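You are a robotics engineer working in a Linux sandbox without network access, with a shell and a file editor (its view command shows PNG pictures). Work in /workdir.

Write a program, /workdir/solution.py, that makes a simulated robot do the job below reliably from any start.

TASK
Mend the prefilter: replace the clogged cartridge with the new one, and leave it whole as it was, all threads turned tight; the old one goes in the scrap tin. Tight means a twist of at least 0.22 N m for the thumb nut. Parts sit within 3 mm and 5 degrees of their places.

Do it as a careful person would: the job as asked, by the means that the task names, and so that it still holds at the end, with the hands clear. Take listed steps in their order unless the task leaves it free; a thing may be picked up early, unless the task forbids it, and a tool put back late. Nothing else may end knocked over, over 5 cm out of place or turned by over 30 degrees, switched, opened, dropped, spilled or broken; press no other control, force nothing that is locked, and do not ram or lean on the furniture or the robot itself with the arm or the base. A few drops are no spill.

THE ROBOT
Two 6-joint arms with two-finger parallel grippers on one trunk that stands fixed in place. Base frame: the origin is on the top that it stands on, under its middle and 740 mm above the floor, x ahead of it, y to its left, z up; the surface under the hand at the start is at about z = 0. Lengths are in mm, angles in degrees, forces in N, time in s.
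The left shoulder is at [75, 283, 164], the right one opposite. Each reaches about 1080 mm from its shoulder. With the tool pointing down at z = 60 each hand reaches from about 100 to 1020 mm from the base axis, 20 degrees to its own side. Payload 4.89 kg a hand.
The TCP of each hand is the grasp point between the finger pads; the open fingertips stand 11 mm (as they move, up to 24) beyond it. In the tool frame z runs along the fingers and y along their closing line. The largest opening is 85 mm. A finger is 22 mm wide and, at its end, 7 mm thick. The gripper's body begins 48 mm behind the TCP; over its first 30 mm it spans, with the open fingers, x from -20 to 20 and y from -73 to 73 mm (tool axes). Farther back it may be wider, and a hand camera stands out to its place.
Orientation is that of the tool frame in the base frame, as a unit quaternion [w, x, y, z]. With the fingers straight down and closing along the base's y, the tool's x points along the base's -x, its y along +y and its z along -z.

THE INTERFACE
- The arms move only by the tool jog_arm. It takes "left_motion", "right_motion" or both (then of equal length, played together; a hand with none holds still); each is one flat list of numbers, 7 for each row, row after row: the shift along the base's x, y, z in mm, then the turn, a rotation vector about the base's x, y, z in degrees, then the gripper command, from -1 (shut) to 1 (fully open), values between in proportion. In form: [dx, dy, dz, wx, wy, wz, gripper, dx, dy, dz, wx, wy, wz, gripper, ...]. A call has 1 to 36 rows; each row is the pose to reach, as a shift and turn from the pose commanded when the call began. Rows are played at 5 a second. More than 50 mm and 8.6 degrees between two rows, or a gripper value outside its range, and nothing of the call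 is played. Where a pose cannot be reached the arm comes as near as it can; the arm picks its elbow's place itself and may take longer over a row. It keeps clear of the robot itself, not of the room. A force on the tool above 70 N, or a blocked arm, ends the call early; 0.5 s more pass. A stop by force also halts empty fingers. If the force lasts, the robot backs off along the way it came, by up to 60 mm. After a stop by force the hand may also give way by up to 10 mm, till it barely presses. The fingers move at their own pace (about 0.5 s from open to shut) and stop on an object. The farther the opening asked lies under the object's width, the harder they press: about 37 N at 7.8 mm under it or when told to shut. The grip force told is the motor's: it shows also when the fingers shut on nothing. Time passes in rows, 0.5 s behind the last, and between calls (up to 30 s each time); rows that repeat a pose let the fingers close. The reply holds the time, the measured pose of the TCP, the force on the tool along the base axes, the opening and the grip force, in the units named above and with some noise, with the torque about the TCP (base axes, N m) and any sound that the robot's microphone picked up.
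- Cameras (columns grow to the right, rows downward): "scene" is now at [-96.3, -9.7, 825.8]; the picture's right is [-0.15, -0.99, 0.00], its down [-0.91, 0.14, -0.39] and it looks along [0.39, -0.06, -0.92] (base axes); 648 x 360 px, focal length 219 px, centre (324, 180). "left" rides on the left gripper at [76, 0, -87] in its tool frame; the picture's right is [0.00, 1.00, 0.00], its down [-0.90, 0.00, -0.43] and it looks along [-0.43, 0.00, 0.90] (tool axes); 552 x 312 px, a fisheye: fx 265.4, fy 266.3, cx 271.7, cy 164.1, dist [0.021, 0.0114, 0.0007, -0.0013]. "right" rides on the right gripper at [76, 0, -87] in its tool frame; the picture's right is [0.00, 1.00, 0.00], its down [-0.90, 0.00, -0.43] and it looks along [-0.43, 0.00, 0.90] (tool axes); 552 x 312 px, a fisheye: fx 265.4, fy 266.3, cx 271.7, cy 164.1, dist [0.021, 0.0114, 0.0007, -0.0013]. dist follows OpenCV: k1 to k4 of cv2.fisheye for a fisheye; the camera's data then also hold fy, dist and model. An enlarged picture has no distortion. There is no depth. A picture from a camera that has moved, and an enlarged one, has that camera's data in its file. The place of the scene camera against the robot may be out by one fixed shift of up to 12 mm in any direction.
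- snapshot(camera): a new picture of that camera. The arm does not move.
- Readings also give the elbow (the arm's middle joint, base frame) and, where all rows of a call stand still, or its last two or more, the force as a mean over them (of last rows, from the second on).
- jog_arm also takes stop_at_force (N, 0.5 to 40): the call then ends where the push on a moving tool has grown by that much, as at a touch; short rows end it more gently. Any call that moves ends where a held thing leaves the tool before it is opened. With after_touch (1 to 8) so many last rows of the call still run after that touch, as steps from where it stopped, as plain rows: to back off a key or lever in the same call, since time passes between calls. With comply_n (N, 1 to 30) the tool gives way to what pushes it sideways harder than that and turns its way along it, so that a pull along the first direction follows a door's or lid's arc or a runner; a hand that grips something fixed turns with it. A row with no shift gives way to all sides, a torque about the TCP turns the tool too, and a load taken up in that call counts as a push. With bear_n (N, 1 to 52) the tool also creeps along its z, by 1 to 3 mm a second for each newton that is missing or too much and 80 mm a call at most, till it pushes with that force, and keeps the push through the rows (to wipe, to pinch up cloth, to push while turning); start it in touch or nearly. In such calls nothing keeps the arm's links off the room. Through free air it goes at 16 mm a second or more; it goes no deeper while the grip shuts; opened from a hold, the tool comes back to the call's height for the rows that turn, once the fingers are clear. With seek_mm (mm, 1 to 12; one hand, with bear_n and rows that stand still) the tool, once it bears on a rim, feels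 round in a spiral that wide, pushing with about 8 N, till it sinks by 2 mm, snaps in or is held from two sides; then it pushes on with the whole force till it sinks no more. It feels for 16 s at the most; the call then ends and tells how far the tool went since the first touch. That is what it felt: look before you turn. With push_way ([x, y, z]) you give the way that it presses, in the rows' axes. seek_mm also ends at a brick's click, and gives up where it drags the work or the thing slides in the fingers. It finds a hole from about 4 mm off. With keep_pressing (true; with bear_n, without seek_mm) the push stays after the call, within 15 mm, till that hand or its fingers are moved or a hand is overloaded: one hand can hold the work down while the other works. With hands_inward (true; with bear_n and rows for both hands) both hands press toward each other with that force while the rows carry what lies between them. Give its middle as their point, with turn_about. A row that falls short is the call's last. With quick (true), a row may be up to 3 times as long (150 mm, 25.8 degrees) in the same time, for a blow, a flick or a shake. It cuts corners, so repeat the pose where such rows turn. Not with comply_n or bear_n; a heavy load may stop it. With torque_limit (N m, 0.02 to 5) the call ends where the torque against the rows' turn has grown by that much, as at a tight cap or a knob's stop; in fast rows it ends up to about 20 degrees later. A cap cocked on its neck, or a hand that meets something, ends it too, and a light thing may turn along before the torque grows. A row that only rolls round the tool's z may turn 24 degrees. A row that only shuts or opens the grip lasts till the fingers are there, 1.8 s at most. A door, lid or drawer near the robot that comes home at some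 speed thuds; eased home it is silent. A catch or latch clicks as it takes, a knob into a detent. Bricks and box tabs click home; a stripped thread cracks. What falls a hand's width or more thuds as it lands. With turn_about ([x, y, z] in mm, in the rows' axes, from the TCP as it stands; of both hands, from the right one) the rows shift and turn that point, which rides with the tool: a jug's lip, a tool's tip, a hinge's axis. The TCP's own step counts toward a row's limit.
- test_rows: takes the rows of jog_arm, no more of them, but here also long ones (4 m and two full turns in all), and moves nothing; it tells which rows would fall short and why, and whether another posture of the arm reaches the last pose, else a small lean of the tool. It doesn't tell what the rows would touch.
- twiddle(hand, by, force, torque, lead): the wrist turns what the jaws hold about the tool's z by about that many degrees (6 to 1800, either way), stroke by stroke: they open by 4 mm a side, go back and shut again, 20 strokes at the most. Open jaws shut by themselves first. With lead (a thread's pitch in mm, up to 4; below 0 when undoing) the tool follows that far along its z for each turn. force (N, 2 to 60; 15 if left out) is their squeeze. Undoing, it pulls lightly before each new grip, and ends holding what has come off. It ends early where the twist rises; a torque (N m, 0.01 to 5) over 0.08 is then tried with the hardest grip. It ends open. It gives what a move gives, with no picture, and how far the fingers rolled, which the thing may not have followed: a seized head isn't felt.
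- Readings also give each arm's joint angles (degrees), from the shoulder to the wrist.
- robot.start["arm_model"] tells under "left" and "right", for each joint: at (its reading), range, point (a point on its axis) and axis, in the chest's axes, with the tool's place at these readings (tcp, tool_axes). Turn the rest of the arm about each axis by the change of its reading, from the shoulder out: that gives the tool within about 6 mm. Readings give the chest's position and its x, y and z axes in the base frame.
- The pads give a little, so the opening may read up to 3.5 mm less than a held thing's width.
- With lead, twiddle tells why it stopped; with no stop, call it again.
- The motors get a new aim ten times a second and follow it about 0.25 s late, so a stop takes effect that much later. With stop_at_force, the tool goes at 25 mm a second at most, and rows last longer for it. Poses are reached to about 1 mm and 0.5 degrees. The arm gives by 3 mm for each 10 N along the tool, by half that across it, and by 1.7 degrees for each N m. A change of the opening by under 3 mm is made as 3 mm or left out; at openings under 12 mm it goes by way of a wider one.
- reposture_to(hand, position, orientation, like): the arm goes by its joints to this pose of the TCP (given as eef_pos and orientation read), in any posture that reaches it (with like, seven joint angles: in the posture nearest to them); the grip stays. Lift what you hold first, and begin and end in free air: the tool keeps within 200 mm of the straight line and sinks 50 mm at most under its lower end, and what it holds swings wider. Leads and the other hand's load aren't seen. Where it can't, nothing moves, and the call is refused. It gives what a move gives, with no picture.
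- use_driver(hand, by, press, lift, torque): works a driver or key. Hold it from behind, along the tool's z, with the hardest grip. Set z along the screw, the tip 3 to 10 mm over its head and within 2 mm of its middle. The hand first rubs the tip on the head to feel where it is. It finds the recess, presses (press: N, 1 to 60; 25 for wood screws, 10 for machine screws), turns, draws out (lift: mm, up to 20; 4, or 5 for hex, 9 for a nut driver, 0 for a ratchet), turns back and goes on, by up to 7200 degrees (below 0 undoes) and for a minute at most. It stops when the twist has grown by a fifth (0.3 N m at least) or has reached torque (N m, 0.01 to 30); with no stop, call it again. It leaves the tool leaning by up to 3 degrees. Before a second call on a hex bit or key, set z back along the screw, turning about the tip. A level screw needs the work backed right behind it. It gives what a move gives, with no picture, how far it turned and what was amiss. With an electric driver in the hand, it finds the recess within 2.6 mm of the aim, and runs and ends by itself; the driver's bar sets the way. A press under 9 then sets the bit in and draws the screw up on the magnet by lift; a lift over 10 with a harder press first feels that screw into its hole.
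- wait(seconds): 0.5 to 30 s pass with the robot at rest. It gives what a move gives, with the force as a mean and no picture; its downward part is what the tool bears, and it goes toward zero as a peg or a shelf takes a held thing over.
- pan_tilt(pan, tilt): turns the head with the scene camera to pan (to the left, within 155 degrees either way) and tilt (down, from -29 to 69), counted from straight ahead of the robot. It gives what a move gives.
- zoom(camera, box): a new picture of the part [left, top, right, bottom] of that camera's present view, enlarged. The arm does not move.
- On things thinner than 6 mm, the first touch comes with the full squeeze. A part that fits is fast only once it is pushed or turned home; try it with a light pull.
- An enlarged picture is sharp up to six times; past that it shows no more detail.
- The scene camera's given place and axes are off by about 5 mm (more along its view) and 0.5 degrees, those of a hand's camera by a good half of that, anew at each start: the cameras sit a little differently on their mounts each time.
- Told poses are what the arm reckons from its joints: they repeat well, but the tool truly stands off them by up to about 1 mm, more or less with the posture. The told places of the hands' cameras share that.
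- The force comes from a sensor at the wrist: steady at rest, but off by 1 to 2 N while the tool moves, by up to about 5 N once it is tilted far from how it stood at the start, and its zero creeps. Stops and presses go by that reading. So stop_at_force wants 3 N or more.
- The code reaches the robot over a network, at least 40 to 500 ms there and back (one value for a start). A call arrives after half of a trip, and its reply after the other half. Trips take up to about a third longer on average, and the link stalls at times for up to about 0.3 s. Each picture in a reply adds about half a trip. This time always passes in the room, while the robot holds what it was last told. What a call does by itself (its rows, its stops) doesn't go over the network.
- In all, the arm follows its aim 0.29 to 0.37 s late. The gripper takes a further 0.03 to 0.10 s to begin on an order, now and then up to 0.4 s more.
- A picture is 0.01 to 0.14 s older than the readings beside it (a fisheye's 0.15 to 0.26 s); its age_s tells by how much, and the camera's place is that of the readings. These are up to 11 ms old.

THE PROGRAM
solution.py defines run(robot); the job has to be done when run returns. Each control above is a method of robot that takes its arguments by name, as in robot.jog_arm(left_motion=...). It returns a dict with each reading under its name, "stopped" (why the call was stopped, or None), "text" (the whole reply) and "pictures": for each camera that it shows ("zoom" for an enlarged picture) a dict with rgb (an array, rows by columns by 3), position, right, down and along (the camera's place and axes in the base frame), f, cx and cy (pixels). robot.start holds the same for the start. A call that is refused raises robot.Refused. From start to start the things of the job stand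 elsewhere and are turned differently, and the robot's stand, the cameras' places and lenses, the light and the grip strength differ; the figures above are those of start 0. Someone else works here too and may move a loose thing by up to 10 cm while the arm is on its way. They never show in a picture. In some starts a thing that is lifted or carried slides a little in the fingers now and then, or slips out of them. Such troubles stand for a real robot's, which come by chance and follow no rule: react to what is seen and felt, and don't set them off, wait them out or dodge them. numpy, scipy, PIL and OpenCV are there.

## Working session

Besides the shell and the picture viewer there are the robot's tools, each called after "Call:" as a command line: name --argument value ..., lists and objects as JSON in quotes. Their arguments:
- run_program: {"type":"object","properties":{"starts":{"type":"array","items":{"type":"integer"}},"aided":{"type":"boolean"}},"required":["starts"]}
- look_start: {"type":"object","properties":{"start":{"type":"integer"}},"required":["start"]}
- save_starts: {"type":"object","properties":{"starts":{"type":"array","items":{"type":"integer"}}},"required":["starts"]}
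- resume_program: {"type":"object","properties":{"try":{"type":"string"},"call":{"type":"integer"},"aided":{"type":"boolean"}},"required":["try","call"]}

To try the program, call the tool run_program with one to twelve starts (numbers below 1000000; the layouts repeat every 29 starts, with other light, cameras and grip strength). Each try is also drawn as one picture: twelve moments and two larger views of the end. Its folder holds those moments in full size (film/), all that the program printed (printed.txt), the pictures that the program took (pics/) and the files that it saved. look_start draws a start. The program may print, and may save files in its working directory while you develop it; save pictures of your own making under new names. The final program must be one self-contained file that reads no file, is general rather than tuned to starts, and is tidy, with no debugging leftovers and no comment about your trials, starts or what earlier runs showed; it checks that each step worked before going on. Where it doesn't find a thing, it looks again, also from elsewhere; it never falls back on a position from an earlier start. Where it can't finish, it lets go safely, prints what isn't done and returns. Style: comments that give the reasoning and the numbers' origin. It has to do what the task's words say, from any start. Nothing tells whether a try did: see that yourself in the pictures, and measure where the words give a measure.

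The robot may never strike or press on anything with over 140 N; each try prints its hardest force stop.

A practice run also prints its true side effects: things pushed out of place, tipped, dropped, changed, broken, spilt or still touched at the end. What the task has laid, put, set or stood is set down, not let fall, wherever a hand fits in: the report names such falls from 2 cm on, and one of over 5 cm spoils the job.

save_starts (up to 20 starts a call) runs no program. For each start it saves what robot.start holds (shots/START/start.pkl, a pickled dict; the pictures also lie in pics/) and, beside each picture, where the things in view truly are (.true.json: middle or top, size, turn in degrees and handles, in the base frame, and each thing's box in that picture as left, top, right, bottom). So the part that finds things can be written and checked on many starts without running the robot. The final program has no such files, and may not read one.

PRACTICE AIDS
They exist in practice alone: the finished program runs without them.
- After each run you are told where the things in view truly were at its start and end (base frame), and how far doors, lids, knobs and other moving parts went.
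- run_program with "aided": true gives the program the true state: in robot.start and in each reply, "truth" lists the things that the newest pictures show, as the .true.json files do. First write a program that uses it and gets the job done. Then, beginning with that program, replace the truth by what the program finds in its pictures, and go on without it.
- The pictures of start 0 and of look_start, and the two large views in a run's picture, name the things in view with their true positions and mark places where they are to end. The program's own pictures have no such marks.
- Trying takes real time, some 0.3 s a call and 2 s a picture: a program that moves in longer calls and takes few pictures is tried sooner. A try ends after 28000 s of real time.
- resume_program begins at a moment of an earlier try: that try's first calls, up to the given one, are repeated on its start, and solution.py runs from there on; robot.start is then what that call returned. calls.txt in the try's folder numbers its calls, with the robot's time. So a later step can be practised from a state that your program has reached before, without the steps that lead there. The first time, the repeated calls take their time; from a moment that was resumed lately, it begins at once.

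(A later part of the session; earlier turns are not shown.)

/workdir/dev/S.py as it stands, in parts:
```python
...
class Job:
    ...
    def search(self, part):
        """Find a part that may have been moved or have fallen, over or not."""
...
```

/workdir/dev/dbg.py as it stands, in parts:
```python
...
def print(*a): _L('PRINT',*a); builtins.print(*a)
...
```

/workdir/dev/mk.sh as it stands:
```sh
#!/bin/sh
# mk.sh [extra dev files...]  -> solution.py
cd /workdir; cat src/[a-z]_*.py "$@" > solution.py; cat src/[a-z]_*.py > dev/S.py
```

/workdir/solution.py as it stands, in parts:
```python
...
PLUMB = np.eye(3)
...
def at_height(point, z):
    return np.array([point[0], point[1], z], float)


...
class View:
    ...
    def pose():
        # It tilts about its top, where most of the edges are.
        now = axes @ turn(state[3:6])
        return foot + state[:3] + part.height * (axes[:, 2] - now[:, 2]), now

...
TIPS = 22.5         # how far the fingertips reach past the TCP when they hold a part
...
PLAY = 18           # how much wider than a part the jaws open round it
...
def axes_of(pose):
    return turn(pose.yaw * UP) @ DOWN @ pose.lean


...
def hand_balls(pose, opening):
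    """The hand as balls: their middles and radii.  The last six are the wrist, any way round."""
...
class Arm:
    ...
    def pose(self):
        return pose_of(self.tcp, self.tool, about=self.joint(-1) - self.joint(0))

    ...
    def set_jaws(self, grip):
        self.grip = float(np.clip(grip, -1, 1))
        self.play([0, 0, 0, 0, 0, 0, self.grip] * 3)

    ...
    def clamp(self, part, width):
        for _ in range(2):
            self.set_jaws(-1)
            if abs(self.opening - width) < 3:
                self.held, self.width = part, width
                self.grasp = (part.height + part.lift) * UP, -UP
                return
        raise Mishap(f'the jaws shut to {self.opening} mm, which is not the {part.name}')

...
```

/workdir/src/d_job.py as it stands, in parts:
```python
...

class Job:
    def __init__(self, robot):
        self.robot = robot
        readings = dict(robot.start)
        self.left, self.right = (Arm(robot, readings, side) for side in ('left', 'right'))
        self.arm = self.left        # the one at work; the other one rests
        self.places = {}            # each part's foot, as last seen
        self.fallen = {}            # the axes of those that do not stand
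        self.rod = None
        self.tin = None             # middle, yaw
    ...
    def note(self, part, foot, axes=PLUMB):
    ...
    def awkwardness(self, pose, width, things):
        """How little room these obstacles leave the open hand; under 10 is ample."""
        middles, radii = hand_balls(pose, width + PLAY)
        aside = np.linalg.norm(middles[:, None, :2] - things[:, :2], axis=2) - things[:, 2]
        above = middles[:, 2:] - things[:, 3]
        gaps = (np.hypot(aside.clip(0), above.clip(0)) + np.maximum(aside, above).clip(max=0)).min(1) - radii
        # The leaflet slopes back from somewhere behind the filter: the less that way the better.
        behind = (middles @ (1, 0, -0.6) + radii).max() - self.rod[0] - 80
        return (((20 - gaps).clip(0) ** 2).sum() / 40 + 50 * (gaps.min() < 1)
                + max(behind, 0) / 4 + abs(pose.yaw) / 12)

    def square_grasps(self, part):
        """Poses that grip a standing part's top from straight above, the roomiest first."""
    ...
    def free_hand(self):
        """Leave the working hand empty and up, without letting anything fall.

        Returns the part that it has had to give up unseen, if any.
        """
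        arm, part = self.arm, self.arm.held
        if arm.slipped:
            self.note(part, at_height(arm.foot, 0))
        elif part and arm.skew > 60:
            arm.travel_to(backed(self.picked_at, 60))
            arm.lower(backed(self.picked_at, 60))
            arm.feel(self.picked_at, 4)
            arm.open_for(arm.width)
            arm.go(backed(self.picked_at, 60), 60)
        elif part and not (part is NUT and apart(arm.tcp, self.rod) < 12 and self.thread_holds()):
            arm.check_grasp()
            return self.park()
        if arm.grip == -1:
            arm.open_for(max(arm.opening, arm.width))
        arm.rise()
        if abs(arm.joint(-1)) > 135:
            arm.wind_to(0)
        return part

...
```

```bash
cd /workdir && cp -r src old/src_v3 && cat dev/sub.py && cat dev/c1.py && cat dev/x3.py && cat dev/dbg.py && cat dev/lg.sh dev/ev.sh
```

```text
A,B,C,D='src/a_head.py','src/b_vision.py','src/c_arm.py','src/d_job.py'
def sub(f,a,b):
    s=open(f).read(); assert s.count(a)==1,(f,a,s.count(a)); open(f,'w').write(s.replace(a,b))
_SEED=4; _N=1; _NR=2; _ROOM=30; _TIN=[]; _ROD=[HOUSING,NUT,DISC]; _PARTS=[OLD,NEW]

# ---- dev: drop parts on purpose
_rise=Arm.rise; _D={}; _run=run
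def run(robot):
    rng=np.random.default_rng(int(abs(robot.start['left_eef_pos'][0])*10+abs(robot.start['chest position'][0])*10)+_SEED)
    _D['rng']=rng; _D['todo']=_TIN+[_ROD[k] for k in rng.permutation(len(_ROD))[:_NR]]+[_PARTS[k] for k in rng.permutation(len(_PARTS))[:_N]]; _L('PLAN',[p.name for p in _D['todo']])
    _run(robot)
def _r(self):
    _rise(self); part=self.held; job=_J[0]
    if part not in _D['todo'] or self.skew>10: return
    _D['todo'].remove(part); rng=_D['rng']
    for _ in range(200):
        if part in _ROD:
            spot=job.rod+turn(rng.uniform(0,360)*UP)[:,0]*rng.uniform(2,5); ang=0
            z=self.tcp[2]-(rng.uniform(25,60) if part is HOUSING else 12); goal=Pose(at_height(spot,z),self.pose.yaw); way=self.route(goal); break
        spot=job.rod+turn(rng.uniform(0,360)*UP)[:,0]*rng.uniform(95,190)
        if part in _TIN: spot=job.tin[0]+turn(rng.uniform(0,360)*UP)[:,0]*rng.uniform(0,45)
        elif spot[0]>job.rod[0]+50 or job.room(part,spot)<_ROOM: continue
        elif min(np.hypot(spot[0]-x,spot[1]-y)-r for x,y,r in UNREACHED)<90: continue
        ang=rng.uniform(50,100) if part.height<30 else rng.uniform(18,32)
        z=rng.uniform(250,270) if part.height<30 else part.height+rng.uniform(90,150)
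        yaw=rng.uniform(-130,130)
        if part in _TIN: ang*=rng.uniform(0.3,1)
        goal=Pose(at_height(spot,z),yaw,turn([0,ang,0]))
        way=self.route(goal._replace(position=at_height(spot,340)))
        if way and self.route(goal): break
    self.travel(way); self.go(goal)
    self.call('jog_arm',**{self.side+'_motion':[0,0,0,0,0,0,1]*4+[0,0,0,0,0,0,-1]*4})
    self.held=None; self.go(Pose(at_height(spot,340),0)); self.held=part; self.grasp=(0*UP,-UP)
    _L('DROP',part.name,spot,'z %.0f ang %.0f'%(z,ang))
    raise Mishap('dropped on purpose')
Arm.rise=_r

# ---- dev only
import builtins, traceback, time
np.set_printoptions(precision=1, suppress=True, linewidth=200)
_log=open('log.txt','w'); _J=[None]; _n=[0]
def _L(*a):
    t=_J[0].left.readings['t'] if _J[0] else 0
    builtins.print(f'[{t:.0f} #{_n[0]}]',*a,file=_log,flush=True)
def print(*a): _L('PRINT',*a); builtins.print(*a)
_TN={'thumb nut':'thumb nut','housing':'filter housing','sealing disc':'sealing disc','clogged cartridge':'clogged cartridge','new cartridge':'new cartridge','prefilter':'filter housing'}
_K={}
def _tr(part):
    t=_K.get(_TN[part.name]); return t and (t['centre'],t['foot_top_z'][0],t['yaw'],t['tilt'])
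def _p(x):
    if isinstance(x,Pose): return f'P({x.position} yaw {x.yaw:.0f} lean {between(axes_of(x)[:,2],-UP):.0f})'
    return x.name if isinstance(x,Part) else x.side if isinstance(x,Arm) else x
_call=Arm.call
def _c(self,control,**a):
    r=_call(self,control,**a); _n[0]+=1
    for t in r.get('truth') or []: _K[t['name']]=t
    ex=[l for l in r['text'].split('\n') if control=='jog_arm' and (not l.startswith(('t:','left','right','chest','head pan','stop','hardest')) or 'out of reach' in l or 'short' in l or 'would' in l)]
    if ex: _L('TEXT',ex)
    if r.get('stopped') and control=='jog_arm': _L('   stop',r['stopped'][:150] if 'as much as' not in r['stopped'] else '',{k:v for k,v in a.items() if 'motion' not in k},self.tcp,'yaw %.1f'%self.pose.yaw,r[self.side+'_force'],_tr(self.held) if self.held else '')
    return r
Arm.call=_c
_insp=Arm.inspect
def _i(self,part,foot,axes=PLUMB,rise=2,tilt=0):
    s=_insp(self,part,foot,axes,rise,tilt)
    _L('   inspect',part.name,'exp',foot,'->',*((s.foot,'dtilt %.1f q %.2f'%(between(s.axes[:,2],axes[:,2]),s.quality),'spin %.1f'%(np.degrees(np.arctan2(s.axes[1,0],s.axes[0,0]))%60) if part is NUT else '') if s else ['NONE']),_tr(part) or '')
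    return s
Arm.inspect=_i
_ml=measure_lying; _ML=[]
def measure_lying(*a):
    s=_ml(*a); _ML.append(s); return s
_bf=best_fit; _BF=[None]
def best_fit(*a):
    _BF[0]=_bf(*a); return _BF[0]
_ft=find_tin
def find_tin(view,c,r):
    o=_ft(view,c,r); _L('   tin',o[0],o[1],round(o[2],2)); return o
def _wrap(cls,name):
    f=getattr(cls,name)
    def g(self,*a,**k):
        if cls is Job: _J[0]=self
        if name!='reach': _L(name,(self.arm if cls is Job else self).side,*[_p(x) for x in a if not isinstance(x,list)])
        r=f(self,*a,**k)
        if name=='reach': _L('   reach',self.arm.side,_p(r),next((i for i,x in enumerate(a[0]) if x is r),None),'of',len(a[0]))
        if name=='calibrate': _L('   rod',self.arm.rod,'mount',self.arm.mount)
        if name=='check_grasp': _L('   grasp top',self.grasp[0]+self.held.height*self.grasp[1],np.degrees(self.grasp[1][:2]))
        if name=='check_swivel': _L('   swivel mid',middle_of(self.held,self.foot,self.part_axes),'tilt %.0f skew %.0f q %.2f'%(tilt_of(self.part_axes),self.skew,_BF[0].quality),_tr(self.held))
        if name=='look_on_rod': _L('   on rod',r,self.places[a[0]],_BF[0] and (_BF[0].quality,tilt_of(_BF[0].axes)),_tr(a[0]))
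        if name=='clamp': _L('   opening',self.opening,self.readings[self.side+'_force'])
        if name=='tighten': _L('   tight',r,'yaw %.1f'%self.arm.pose.yaw,_tr(NUT))
        if name=='identify':
            _L('   identified',r,*['| %s t%.0f q%.2f'%(middle_of(a[0],s.foot,s.axes),tilt_of(s.axes),s.quality) for s in sorted(_ML,key=lambda s:-s.quality)[:3]],_tr(a[0])); _ML.clear()
        return r
    setattr(cls,name,g)
for _m in 'get_ready calibrate take_off discard put_on fasten clear_up free_hand search look_on_rod identify reach grip_askew hand_over take_from set_down unscrew start_thread screw_on tighten fit_on_rod scrap grip'.split(): _wrap(Job,_m)
for _m in 'check_grasp check_swivel clamp'.split(): _wrap(Arm,_m)
#!/bin/sh
# lg.sh RUN from-regex [lines] [width]
grep -vE "^\[[0-9]+ #[0-9]+\]    (inspect|grasp top|opening|stop  |tin |reach [a-z]* P\(.* 310\. \] yaw |identified False)|clamp left thumb|clamp right thumb|check_grasp|identify|free_hand|TEXT|on purpose" /workdir/runs/$1/log.txt | sed -n "/$2/,\$p" | sed 's/  */ /g' | cut -c1-${4:-170} | head -${3:-40}
#!/bin/sh
# ev.sh runprefix : mishaps and the stop lines before them
cd /workdir; for d in runs/$1_*; do echo "== $d $(tail -1 $d/log.txt | cut -c1-70)"; grep -hE "left the tool|Mishap|TEXT|stopped in row.*(blocked|limit at)" $d/log.txt | sed 's/stop stopped in row//; s/; the commanded pose is now the measured one//; s/PRINT Mishap://; s/the held thing left the tool/LEFT/' | grep -v "slipped out" | cut -c1-${2:-170} | head -${3:-8}; done
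```

```bash
cd /workdir && python3 - <<'E'
import glob,re,collections
d=collections.defaultdict(list)
for f in sorted(glob.glob('runs/0[12]*/log.txt')+glob.glob('runs/03*/log.txt')):
    L=open(f).read().split('\n')
    for i,l in enumerate(L):
        m=re.search(r'\] clamp (\w+) ([a-z ]+?)( [\d.]+)?$',l)
        if m:
            for k in L[i+1:i+4]:
                o=re.search(r'opening ([\d.]+)',k)
                if o: d[m[2],(m[3] or '').strip()].append(float(o[1])); break
import numpy as np
for k,v in d.items(): print(k,len(v),np.percentile(v,[0,1,10,50,90,99,100]).round(1))
E
```

```text
('thumb nut', '37.6') 444 [37.1 37.1 37.2 37.6 37.7 37.8 37.9]
('housing', '36.1') 60 [33.2 33.2 34.5 36.  36.  36.1 36.1]
('sealing disc', '22.0') 55 [20.3 20.4 21.1 22.  22.1 22.1 22.1]
('clogged cartridge', '47.9') 40 [46.5 46.5 47.2 48.  48.1 48.1 48.1]
('new cartridge', '47.9') 34 [46.4 46.4 46.5 47.6 48.  48.1 48.1]
('thumb nut', '37.7') 5 [37.6 37.6 37.6 37.6 37.8 38.  38. ]
('clogged cartridge', '47.4') 23 [46.4 46.4 46.4 47.3 49.2 49.2 49.2]
('new cartridge', '47.4') 13 [45.8 45.9 46.4 47.2 47.6 48.  48. ]
('housing', '66') 3 [65.6 65.6 65.6 65.6 65.6 65.6 65.6]
('sealing disc', '50') 3 [48.8 48.8 48.9 49.2 49.6 49.7 49.7]
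```

```bash
cd /workdir && python3 - <<'E'
from dev.sub import *
sub(C,"""            self.set_jaws(-1)
            if abs(self.opening - width) < 3:
""","""            self.set_jaws(-1)
            # The pads give by up to 3.5 mm; wider, something else has been caught as well.
            if -4 < self.opening - width < 1.2:
""")
sub(D,"""        middles, radii = hand_balls(pose, width + PLAY)
        aside = np.linalg.norm(middles[:, None, :2] - things[:, :2], axis=2) - things[:, 2]
        above = middles[:, 2:] - things[:, 3]
        gaps = (np.hypot(aside.clip(0), above.clip(0)) + np.maximum(aside, above).clip(max=0)).min(1) - radii
        # The leaflet slopes back from somewhere behind the filter: the less that way the better.
        behind = (middles @ (1, 0, -0.6) + radii).max() - self.rod[0] - 80
        return (((20 - gaps).clip(0) ** 2).sum() / 40 + 50 * (gaps.min() < 1)
                + max(behind, 0) / 4 + abs(pose.yaw) / 12)
""","""        middles, radii = hand_balls(pose, width + PLAY)
        gaps = distances(middles, things) - radii
        # What gets between the fingertips would be gripped too.
        span = np.linspace((0, -width / 2 - 8, TIPS), (0, width / 2 + 8, TIPS), 12)
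        caught = distances(pose.position + span @ axes_of(pose).T, things).min() < 0
        # The leaflet slopes back from somewhere behind the filter: the less that way the better.
        behind = (middles @ (1, 0, -0.6) + radii).max() - self.rod[0] - 80
        return (((20 - gaps).clip(0) ** 2).sum() / 40 + 50 * (gaps.min() < 1) + 100 * caught
                + max(behind, 0) / 4 + abs(pose.yaw) / 12)
""")
sub(D,"""class Job:
""","""def distances(points, things):
    \"\"\"How far each point is outside the nearest of these upright cylinders: x, y, radius, height.\"\"\"
    aside = np.linalg.norm(points[:, None, :2] - things[:, :2], axis=2) - things[:, 2]
    above = points[:, 2:] - things[:, 3]
    return (np.hypot(aside.clip(0), above.clip(0)) + np.maximum(aside, above).clip(max=0)).min(1)


class Job:
""")
sub(D,"""        if arm.slipped:
            self.note(part, at_height(arm.foot, 0))
""","""        if arm.slipped:
            # Till it is found again, it is not taken to stand.
            self.places[part], self.fallen[part] = at_height(arm.foot, 0), PLUMB
""")
E
grep -n "fallen" src/d_job.py; dev/mk.sh dev/dbg.py; python3 -c "import ast;ast.parse(open('solution.py').read())"
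```

```text
35:        self.fallen = {}            # the axes of those that do not stand
44:        self.picked_at = None       # where a fallen part was picked up
64:        return middle_of(part, self.places[part], self.fallen.get(part, PLUMB))
67:        self.fallen.pop(part, None)
70:            self.fallen[part] = axes
98:            axis, radius = self.fallen.get(part, PLUMB)[:, 2], part.solids[0][0] + 1
157:            if part is not self.arm.held and part not in self.fallen and not self.on_rod(part):
202:        """Find a part that may have been moved or have fallen, over or not."""
358:            pose = None if part in self.fallen else self.reach(self.square_grasps(part))
393:            if part in self.fallen or not self.reach(self.square_grasps(part)):
401:        """Take hold of a part that has fallen over, or that only a leaning hand can reach."""
402:        foot, axes = self.places[part], self.fallen.get(part, PLUMB)
665:            raise Mishap('the nut has fallen off the rod')
685:    # The steps.  Each may be begun again after a mishap; whatever has fallen into
738:            self.places[part], self.fallen[part] = at_height(arm.foot, 0), PLUMB
```

Call:
run_program --starts '[6,7,12,14,23,25,26,28,133,148,149,150]' --aided true

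```text
start 6: the program ran to its end; ended at 712 s after 443 calls; force stops 0; side effects: none; picture: runs/032_start6/film.png
truly, at the start (base frame, mm): new cartridge middle [411.0, -17.0, 48.0], turned 58.0 degrees; filter housing middle [290.0, 70.0, 94.0], turned -90.0 degrees; thumb nut middle [290.0, 70.0, 173.0], turned -90.0 degrees; clogged cartridge middle [290.0, 70.0, 74.0], turned -90.0 degrees; scrap top [185.0, -200.0, 4.0], turned -122.0 degrees; leaflet middle [607.0, 55.0, 133.0], turned -83.0 degrees
truly, at the end (base frame, mm): new cartridge middle [290.0, 70.0, 74.0], turned 58.0 degrees; sealing disc middle [290.0, 70.0, 130.0], turned -90.0 degrees; filter housing middle [289.0, 70.0, 94.0], turned -89.0 degrees; thumb nut middle [290.0, 70.0, 173.0], turned 54.0 degrees; clogged cartridge middle [183.0, -202.0, 52.0], turned -160.0 degrees; scrap top [185.0, -200.0, 4.0], turned -122.0 degrees
The prefilter is mended.

start 7: the program ran to its end; ended at 696 s after 418 calls; force stops 0; side effects: none; picture: runs/032_start7/film.png
truly, at the start (base frame, mm): new cartridge middle [300.0, -15.0, 48.0], turned -84.0 degrees; sealing disc middle [290.0, 120.0, 130.0], turned -90.0 degrees; filter housing middle [290.0, 120.0, 94.0], turned -90.0 degrees; thumb nut middle [290.0, 120.0, 173.0], turned -90.0 degrees; clogged cartridge middle [290.0, 120.0, 74.0], turned -90.0 degrees; scrap top [280.0, -237.0, 4.0], turned -63.0 degrees; leaflet middle [562.0, 257.0, 133.0], turned -85.0 degrees
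truly, at the end (base frame, mm): new cartridge middle [290.0, 120.0, 74.0], turned -84.0 degrees; sealing disc middle [290.0, 120.0, 130.0], turned -90.0 degrees; filter housing middle [290.0, 119.0, 94.0], turned -82.0 degrees; thumb nut middle [290.0, 120.0, 173.0], turned -25.0 degrees; clogged cartridge middle [277.0, -236.0, 52.0], turned -90.0 degrees; scrap top [280.0, -237.0, 4.0], turned -63.0 degrees; leaflet middle [562.0, 257.0, 133.0], turned -85.0 degrees
The prefilter is mended.

start 12: the program ran to its end; ended at 688 s after 421 calls; force stops 0; side effects: none; picture: runs/032_start12/film.png
truly, at the start (base frame, mm): new cartridge middle [369.0, -86.0, 48.0], turned 123.0 degrees; sealing disc middle [340.0, 20.0, 130.0], turned -90.0 degrees; filter housing middle [340.0, 20.0, 94.0], turned -90.0 degrees; thumb nut middle [340.0, 20.0, 173.0], turned -90.0 degrees; clogged cartridge middle [340.0, 20.0, 74.0], turned -90.0 degrees; scrap top [201.0, -130.0, 4.0], turned 50.0 degrees; leaflet middle [567.0, 77.0, 133.0], turned -78.0 degrees
truly, at the end (base frame, mm): new cartridge middle [340.0, 20.0, 74.0], turned 123.0 degrees; sealing disc middle [340.0, 20.0, 130.0], turned -90.0 degrees; filter housing middle [339.0, 20.0, 94.0], turned -90.0 degrees; thumb nut middle [340.0, 20.0, 173.0], turned -20.0 degrees; clogged cartridge middle [199.0, -130.0, 52.0], turned -90.0 degrees; scrap top [201.0, -130.0, 4.0], turned 50.0 degrees
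The prefilter is mended.

start 14: the program ran to its end; ended at 776 s after 426 calls; force stops 0; side effects: none; picture: runs/032_start14/film.png
truly, at the start (base frame, mm): new cartridge middle [402.0, -134.0, 48.0], turned -44.0 degrees; sealing disc middle [340.0, 20.0, 130.0], turned -90.0 degrees; filter housing middle [340.0, 20.0, 94.0], turned -90.0 degrees; thumb nut middle [340.0, 20.0, 173.0], turned -90.0 degrees; clogged cartridge middle [340.0, 20.0, 74.0], turned -90.0 degrees; scrap top [224.0, -313.0, 4.0], turned -61.0 degrees; leaflet middle [591.0, -23.0, 133.0], turned -96.0 degrees
truly, at the end (base frame, mm): new cartridge middle [340.0, 19.0, 74.0], turned -44.0 degrees; sealing disc middle [340.0, 20.0, 130.0], turned -90.0 degrees; filter housing middle [339.0, 20.0, 94.0], turned -90.0 degrees; thumb nut middle [340.0, 20.0, 173.0], turned -30.0 degrees; clogged cartridge middle [218.0, -316.0, 52.0], turned -91.0 degrees; scrap top [224.0, -313.0, 4.0], turned -61.0 degrees; leaflet middle [591.0, -23.0, 133.0], turned -96.0 degrees
The prefilter is mended.

start 23: the program ran to its end; ended at 786 s after 451 calls; force stops 0; side effects: none; picture: runs/032_start23/film.png
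truly, at the start (base frame, mm): new cartridge middle [232.0, -25.0, 48.0], turned 103.0 degrees; sealing disc middle [340.0, 120.0, 130.0], turned -90.0 degrees; filter housing middle [340.0, 120.0, 94.0], turned -90.0 degrees; thumb nut middle [340.0, 120.0, 173.0], turned -90.0 degrees; clogged cartridge middle [340.0, 120.0, 74.0], turned -90.0 degrees; scrap top [302.0, -212.0, 4.0], turned -76.0 degrees; leaflet middle [569.0, 20.0, 133.0], turned -81.0 degrees
truly, at the end (base frame, mm): new cartridge middle [340.0, 120.0, 74.0], turned 103.0 degrees; sealing disc middle [340.0, 120.0, 130.0], turned -90.0 degrees; filter housing middle [340.0, 119.0, 94.0], turned -91.0 degrees; thumb nut middle [340.0, 120.0, 173.0], turned -23.0 degrees; clogged cartridge middle [298.0, -212.0, 52.0], turned -63.0 degrees; scrap top [302.0, -212.0, 4.0], turned -76.0 degrees
Mishap: the clogged cartridge slipped out of the fingers.
The prefilter is mended.

start 25: the program ran to its end; ended at 806 s after 443 calls; force stops 0; side effects: none; picture: runs/032_start25/film.png
truly, at the start (base frame, mm): new cartridge middle [333.0, -173.0, 48.0], turned -127.0 degrees; sealing disc middle [340.0, 20.0, 130.0], turned -90.0 degrees; filter housing middle [340.0, 20.0, 94.0], turned -90.0 degrees; thumb nut middle [340.0, 20.0, 173.0], turned -90.0 degrees; clogged cartridge middle [340.0, 20.0, 74.0], turned -90.0 degrees; scrap top [131.0, -165.0, 4.0], turned -2.0 degrees
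truly, at the end (base frame, mm): new cartridge middle [340.0, 20.0, 74.0], turned -128.0 degrees; sealing disc middle [340.0, 20.0, 130.0], turned -90.0 degrees; filter housing middle [339.0, 20.0, 94.0], turned -91.0 degrees; thumb nut middle [340.0, 20.0, 173.0], turned -30.0 degrees; clogged cartridge middle [129.0, -165.0, 52.0], turned -90.0 degrees; scrap top [131.0, -165.0, 4.0], turned -2.0 degrees
The prefilter is mended.

start 26: the program ran to its end; ended at 711 s after 409 calls; force stops 0; side effects: none; picture: runs/032_start26/film.png
truly, at the start (base frame, mm): new cartridge middle [394.0, -1.0, 48.0], turned 123.0 degrees; sealing disc middle [340.0, 120.0, 130.0], turned -90.0 degrees; filter housing middle [340.0, 120.0, 94.0], turned -90.0 degrees; thumb nut middle [340.0, 120.0, 173.0], turned -90.0 degrees; clogged cartridge middle [340.0, 120.0, 74.0], turned -90.0 degrees; scrap top [228.0, -118.0, 4.0], turned -77.0 degrees; leaflet middle [602.0, 244.0, 133.0], turned -89.0 degrees
truly, at the end (base frame, mm): new cartridge middle [340.0, 120.0, 74.0], turned 123.0 degrees; sealing disc middle [340.0, 120.0, 130.0], turned -90.0 degrees; filter housing middle [339.0, 120.0, 94.0], turned -90.0 degrees; thumb nut middle [340.0, 120.0, 173.0], turned -32.0 degrees; clogged cartridge middle [221.0, -119.0, 52.0], turned -90.0 degrees; scrap top [228.0, -118.0, 4.0], turned -77.0 degrees; leaflet middle [602.0, 244.0, 133.0], turned -89.0 degrees
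The prefilter is mended.

start 28: the program ran to its end; ended at 763 s after 445 calls; force stops 0; side effects: none; picture: runs/032_start28/film.png
truly, at the start (base frame, mm): new cartridge middle [244.0, -18.0, 48.0], turned 43.0 degrees; sealing disc middle [290.0, 120.0, 130.0], turned -90.0 degrees; filter housing middle [290.0, 120.0, 94.0], turned -90.0 degrees; thumb nut middle [290.0, 120.0, 173.0], turned -90.0 degrees; clogged cartridge middle [290.0, 120.0, 74.0], turned -90.0 degrees; scrap top [158.0, -191.0, 4.0], turned -108.0 degrees; leaflet middle [498.0, 235.0, 133.0], turned -72.0 degrees
truly, at the end (base frame, mm): new cartridge middle [289.0, 119.0, 74.0], turned 44.0 degrees; sealing disc middle [290.0, 120.0, 130.0], turned -90.0 degrees; filter housing middle [290.0, 119.0, 94.0], turned -89.0 degrees; thumb nut middle [290.0, 120.0, 173.0], turned -30.0 degrees; clogged cartridge middle [155.0, -191.0, 52.0], turned 134.0 degrees; scrap top [158.0, -191.0, 4.0], turned -108.0 degrees; leaflet middle [498.0, 235.0, 133.0], turned -72.0 degrees
The prefilter is mended.

start 133: the program ran to its end; ended at 683 s after 424 calls; force stops 0; side effects: none; picture: runs/032_start133/film.png
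truly, at the start (base frame, mm): new cartridge middle [149.0, -56.0, 48.0], turned -118.0 degrees; sealing disc middle [290.0, 70.0, 130.0], turned -90.0 degrees; filter housing middle [290.0, 70.0, 94.0], turned -90.0 degrees; thumb nut middle [290.0, 70.0, 173.0], turned -90.0 degrees; clogged cartridge middle [290.0, 70.0, 74.0], turned -90.0 degrees; scrap top [235.0, -251.0, 4.0], turned -88.0 degrees; leaflet middle [511.0, -28.0, 133.0], turned -88.0 degrees
truly, at the end (base frame, mm): new cartridge middle [289.0, 70.0, 74.0], turned -117.0 degrees; sealing disc middle [290.0, 69.0, 130.0], turned -90.0 degrees; filter housing middle [290.0, 70.0, 94.0], turned -90.0 degrees; thumb nut middle [290.0, 70.0, 173.0], turned -38.0 degrees; clogged cartridge middle [237.0, -250.0, 52.0], turned -90.0 degrees; scrap top [235.0, -251.0, 4.0], turned -88.0 degrees; leaflet middle [511.0, -28.0, 133.0], turned -88.0 degrees
The prefilter is mended.

start 148: the program ran to its end; ended at 769 s after 419 calls; force stops 0; side effects: none; picture: runs/032_start148/film.png
truly, at the start (base frame, mm): new cartridge middle [428.0, 30.0, 48.0], turned 137.0 degrees; sealing disc middle [340.0, 120.0, 130.0], turned -90.0 degrees; filter housing middle [340.0, 120.0, 94.0], turned -90.0 degrees; thumb nut middle [340.0, 120.0, 173.0], turned -90.0 degrees; clogged cartridge middle [340.0, 120.0, 74.0], turned -90.0 degrees; scrap top [395.0, -123.0, 4.0], turned -146.0 degrees; leaflet middle [656.0, 159.0, 133.0], turned -96.0 degrees; scrap tin middle [395.0, -123.0, 18.0], turned -146.0 degrees
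truly, at the end (base frame, mm): new cartridge middle [340.0, 119.0, 74.0], turned 136.0 degrees; sealing disc middle [340.0, 120.0, 130.0], turned -89.0 degrees; filter housing middle [340.0, 120.0, 94.0], turned -90.0 degrees; thumb nut middle [340.0, 120.0, 173.0], turned -33.0 degrees; clogged cartridge middle [395.0, -123.0, 52.0], turned -90.0 degrees; scrap top [395.0, -123.0, 4.0], turned -146.0 degrees
The prefilter is mended.

start 149: the program ran to its end; ended at 800 s after 417 calls; force stops 0; side effects: none; picture: runs/032_start149/film.png
truly, at the start (base frame, mm): new cartridge middle [220.0, 86.0, 48.0], turned 36.0 degrees; sealing disc middle [340.0, 70.0, 130.0], turned -90.0 degrees; filter housing middle [340.0, 70.0, 94.0], turned -90.0 degrees; thumb nut middle [340.0, 70.0, 173.0], turned -90.0 degrees; clogged cartridge middle [340.0, 70.0, 74.0], turned -90.0 degrees; scrap top [394.0, -173.0, 4.0], turned -154.0 degrees; leaflet middle [633.0, 110.0, 133.0], turned -95.0 degrees
truly, at the end (base frame, mm): new cartridge middle [339.0, 70.0, 74.0], turned 36.0 degrees; sealing disc middle [340.0, 70.0, 130.0], turned -90.0 degrees; filter housing middle [340.0, 70.0, 94.0], turned -73.0 degrees; thumb nut middle [340.0, 70.0, 173.0], turned -35.0 degrees; clogged cartridge middle [389.0, -172.0, 52.0], turned -90.0 degrees; scrap top [394.0, -173.0, 4.0], turned -154.0 degrees; scrap tin middle [394.0, -173.0, 18.0], turned -154.0 degrees
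Mishap: the housing slipped out of the fingers.
The prefilter is mended.

start 150: the program ran to its end; ended at 1137 s after 581 calls; force stops 0; side effects: none; picture: runs/032_start150/film.png
truly, at the start (base frame, mm): new cartridge middle [239.0, 55.0, 48.0], turned -1.0 degrees; sealing disc middle [340.0, 120.0, 130.0], turned -90.0 degrees; filter housing middle [340.0, 120.0, 94.0], turned -90.0 degrees; thumb nut middle [340.0, 120.0, 173.0], turned -90.0 degrees; clogged cartridge middle [340.0, 120.0, 74.0], turned -90.0 degrees; scrap top [365.0, -161.0, 4.0], turned -124.0 degrees; leaflet middle [528.0, 264.0, 133.0], turned -89.0 degrees; scrap tin middle [365.0, -161.0, 18.0], turned -124.0 degrees
truly, at the end (base frame, mm): new cartridge middle [340.0, 119.0, 74.0], turned 0.0 degrees; sealing disc middle [267.0, 102.0, 13.0], turned 170.0 degrees; filter housing middle [453.0, -22.0, 68.0], turned -60.0 degrees; thumb nut middle [243.0, -64.0, 11.0], turned -122.0 degrees; clogged cartridge middle [363.0, -163.0, 52.0], turned -89.0 degrees; scrap top [365.0, -161.0, 4.0], turned -124.0 degrees; leaflet middle [528.0, 264.0, 133.0], turned -89.0 degrees; scrap tin middle [365.0, -161.0, 18.0], turned -124.0 degrees
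Mishap: the housing slipped out of the fingers.
Mishap: the sealing disc slipped out of the fingers.
Mishap: the fingers met something beside the sealing disc.
Mishap: the sealing disc keeps getting away.
Mishap: the sealing disc keeps getting away.
Mishap: the fingers met something beside the sealing disc.
Mishap: the fingers met something beside the sealing disc.
Not done: fit the sealing disc; fit the housing; screw the thumb nut tight; leave the clogged cartridge in the scrap tin.
```

```bash
cd /workdir && dev/lg.sh 032_start150 "put_on left sealing\|put_on right sealing" 70 200; ls runs/032_start150/pics | tail -12
```

```text
[531 #270] put_on left sealing disc
[537 #272] reach left P([137.9 102.9 30. ] yaw 0 lean 0) 0 of 19
[550 #278] grip left sealing disc
[562 #285] clamp left sealing disc 22.0
[564 #286] fit_on_rod left
[571 #288] stop stopped in row 8 (left hand): the held thing left the tool; the commanded pose is now the measured one {} [304.9 116.4 225.4] yaw 0.1 [0.0, 0.2, 1.1] ([267.0, 102.0, 13.0], -1.0, 170.0
[571 #288] PRINT Mishap: the sealing disc slipped out of the fingers.
[574 #290] search left sealing disc
[574 #290] look_on_rod left sealing disc
[582 #295] on rod True [339.4 118.9 107.8] (0.6189316348328683, 4.812803206729814) ([267.0, 102.0, 13.0], -2.0, 170.0, 11)
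[582 #295] put_on left sealing disc
[588 #296] reach left P([339.4 118.9 137.8] yaw 0 lean 0) 0 of 19
[594 #300] search left sealing disc
[594 #300] look_on_rod left sealing disc
[605 #306] on rod False [339.4 118.9 107.8] (0.5916959956061886, 4.610686351395206) ([267.0, 102.0, 13.0], -2.0, 170.0, 11)
[638 #317] identified True | [266.9 100.6 9. ] t0 q0.77 | [254.5 95.1 13.5] t136 q0.33 | [269. 101.3 9. ] t180 q0.32 ([267.0, 102.0, 13.0], -2.0, 170.0, 11)
[645 #318] reach left P([266.9 100.6 30. ] yaw 15 lean 0) 0 of 19
[647 #319] reach left P([266.9 100.6 30. ] yaw 15 lean 0) 0 of 19
[660 #325] grip left sealing disc
[667 #329] PRINT Mishap: the fingers met something beside the sealing disc.
[670 #330] put_on left sealing disc
[673 #331] reach left P([266.2 100.4 30. ] yaw -15 lean 0) 3 of 19
[686 #337] search left sealing disc
[710 #345] identified True | [266.8 100.6 9. ] t0 q0.77 | [268. 100. 13.5] t136 q0.43 | [266.7 112.2 13.5] t136 q0.40 ([267.0, 102.0, 13.0], -2.0, 170.0, 11)
[717 #346] reach left P([266.8 100.6 30. ] yaw -15 lean 0) 3 of 19
[718 #347] reach left P([266.8 100.6 30. ] yaw -15 lean 0) 3 of 19
[732 #353] search left sealing disc
[756 #361] identified True | [267. 100.4 9. ] t0 q0.76 | [266.8 112.5 13.5] t136 q0.43 | [262.8 91.2 17.5] t132 q0.32 ([267.0, 102.0, 13.0], -2.0, 170.0, 11)
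[762 #362] reach left P([267. 100.4 30. ] yaw -15 lean 0) 3 of 19
[764 #363] reach left P([267. 100.4 30. ] yaw -15 lean 0) 3 of 19
[777 #369] search left sealing disc
[801 #377] identified True | [267. 100.7 9. ] t0 q0.78 | [255.5 94.3 13.5] t136 q0.33 | [259. 108.5 13.5] t136 q0.33 ([267.0, 102.0, 13.0], -2.0, 170.0, 11)
[806 #378] reach left P([267. 100.7 30. ] yaw -15 lean 0) 3 of 19
[808 #379] reach left P([267. 100.7 30. ] yaw -15 lean 0) 3 of 19
[821 #385] search left sealing disc
[846 #393] identified True | [267.1 100.6 9. ] t0 q0.77 | [266.8 112.7 13.5] t136 q0.43 | [255.7 94. 13.5] t136 q0.33 ([267.0, 102.0, 13.0], -2.0, 170.0, 11)
[853 #394] reach left P([267.1 100.6 30. ] yaw -15 lean 0) 3 of 19
[853 #394] PRINT Mishap: the sealing disc keeps getting away.
[853 #394] put_on left sealing disc
[856 #395] reach left P([267.1 100.6 30. ] yaw 45 lean 0) 4 of 19
[870 #402] search left sealing disc
[896 #410] identified True | [267.1 100.3 9. ] t0 q0.77 | [255.3 94. 13.5] t136 q0.32 | [269.1 100.9 9. ] t180 q0.30 ([267.0, 102.0, 13.0], -2.0, 170.0, 11)
[904 #411] reach left P([267.1 100.3 30. ] yaw 45 lean 0) 4 of 19
[906 #412] reach left P([267.1 100.3 30. ] yaw 45 lean 0) 4 of 19
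[920 #418] search left sealing disc
[943 #426] identified True | [267.1 100.7 9. ] t0 q0.79 | [269.1 101.5 9. ] t180 q0.35 | [259.1 108.4 13.5] t136 q0.33 ([267.0, 102.0, 13.0], -2.0, 170.0, 11)
[950 #427] reach left P([267.1 100.7 30. ] yaw 45 lean 0) 4 of 19
[952 #428] reach left P([267.1 100.7 30. ] yaw 45 lean 0) 4 of 19
[954 #432] search left sealing disc
[976 #439] identified True | [267.1 100.7 9. ] t0 q0.79 | [269.1 101.4 9. ] t180 q0.33 | [260.1 90.9 18.3] t130 q0.33 ([267.0, 102.0, 13.0], -2.0, 170.0, 11)
[983 #440] reach left P([267.1 100.7 30. ] yaw 45 lean 0) 4 of 19
[985 #441] reach left P([267.1 100.7 30. ] yaw 45 lean 0) 4 of 19
[998 #447] search left sealing disc
[1023 #455] identified True | [266.9 100.9 9. ] t0 q0.80 | [268.9 101.7 9. ] t180 q0.38 | [255.4 94.5 13.5] t136 q0.32 ([267.0, 102.0, 13.0], -2.0, 170.0, 11)
[1030 #456] reach left P([266.9 100.9 30. ] yaw 45 lean 0) 4 of 19
[1030 #456] PRINT Mishap: the sealing disc keeps getting away.
[1030 #456] put_on left sealing disc
[1036 #457] reach left P([266.9 100.9 30. ] yaw -135 lean 0) 7 of 19
[1050 #464] grip left sealing disc
[1057 #468] PRINT Mishap: the fingers met something beside the sealing disc.
[1061 #469] put_on left sealing disc
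[1065 #470] reach left P([264.9 98.8 30. ] yaw -45 lean 0) 9 of 19
[1078 #476] search left sealing disc
[1102 #484] identified True | [267.1 100.5 9. ] t0 q0.78 | [266.9 112.5 13.5] t136 q0.38 | [269.2 101.3 9. ] t180 q0.31 ([267.0, 102.0, 13.0], -2.0, 170.0, 11)
[1107 #485] reach left P([267.1 100.5 30. ] yaw -45 lean 0) 9 of 19
[1109 #486] reach left P([267.1 100.5 30. ] yaw -45 lean 0) 9 of 19
[1122 #492] grip left sealing disc
[1130 #496] PRINT Mishap: the fingers met something beside the sealing disc.
[1137 #498] PRINT Not done: fit the sealing disc; fit the housing; screw the thumb nut tight; leave the clogged cartridge in the scrap tin.
610_zoom.json
610_zoom.png
613_zoom.json
613_zoom.png
616_zoom.json
616_zoom.png
622_left.json
622_left.png
623_zoom.json
623_zoom.png
626_zoom.json
626_zoom.png
```

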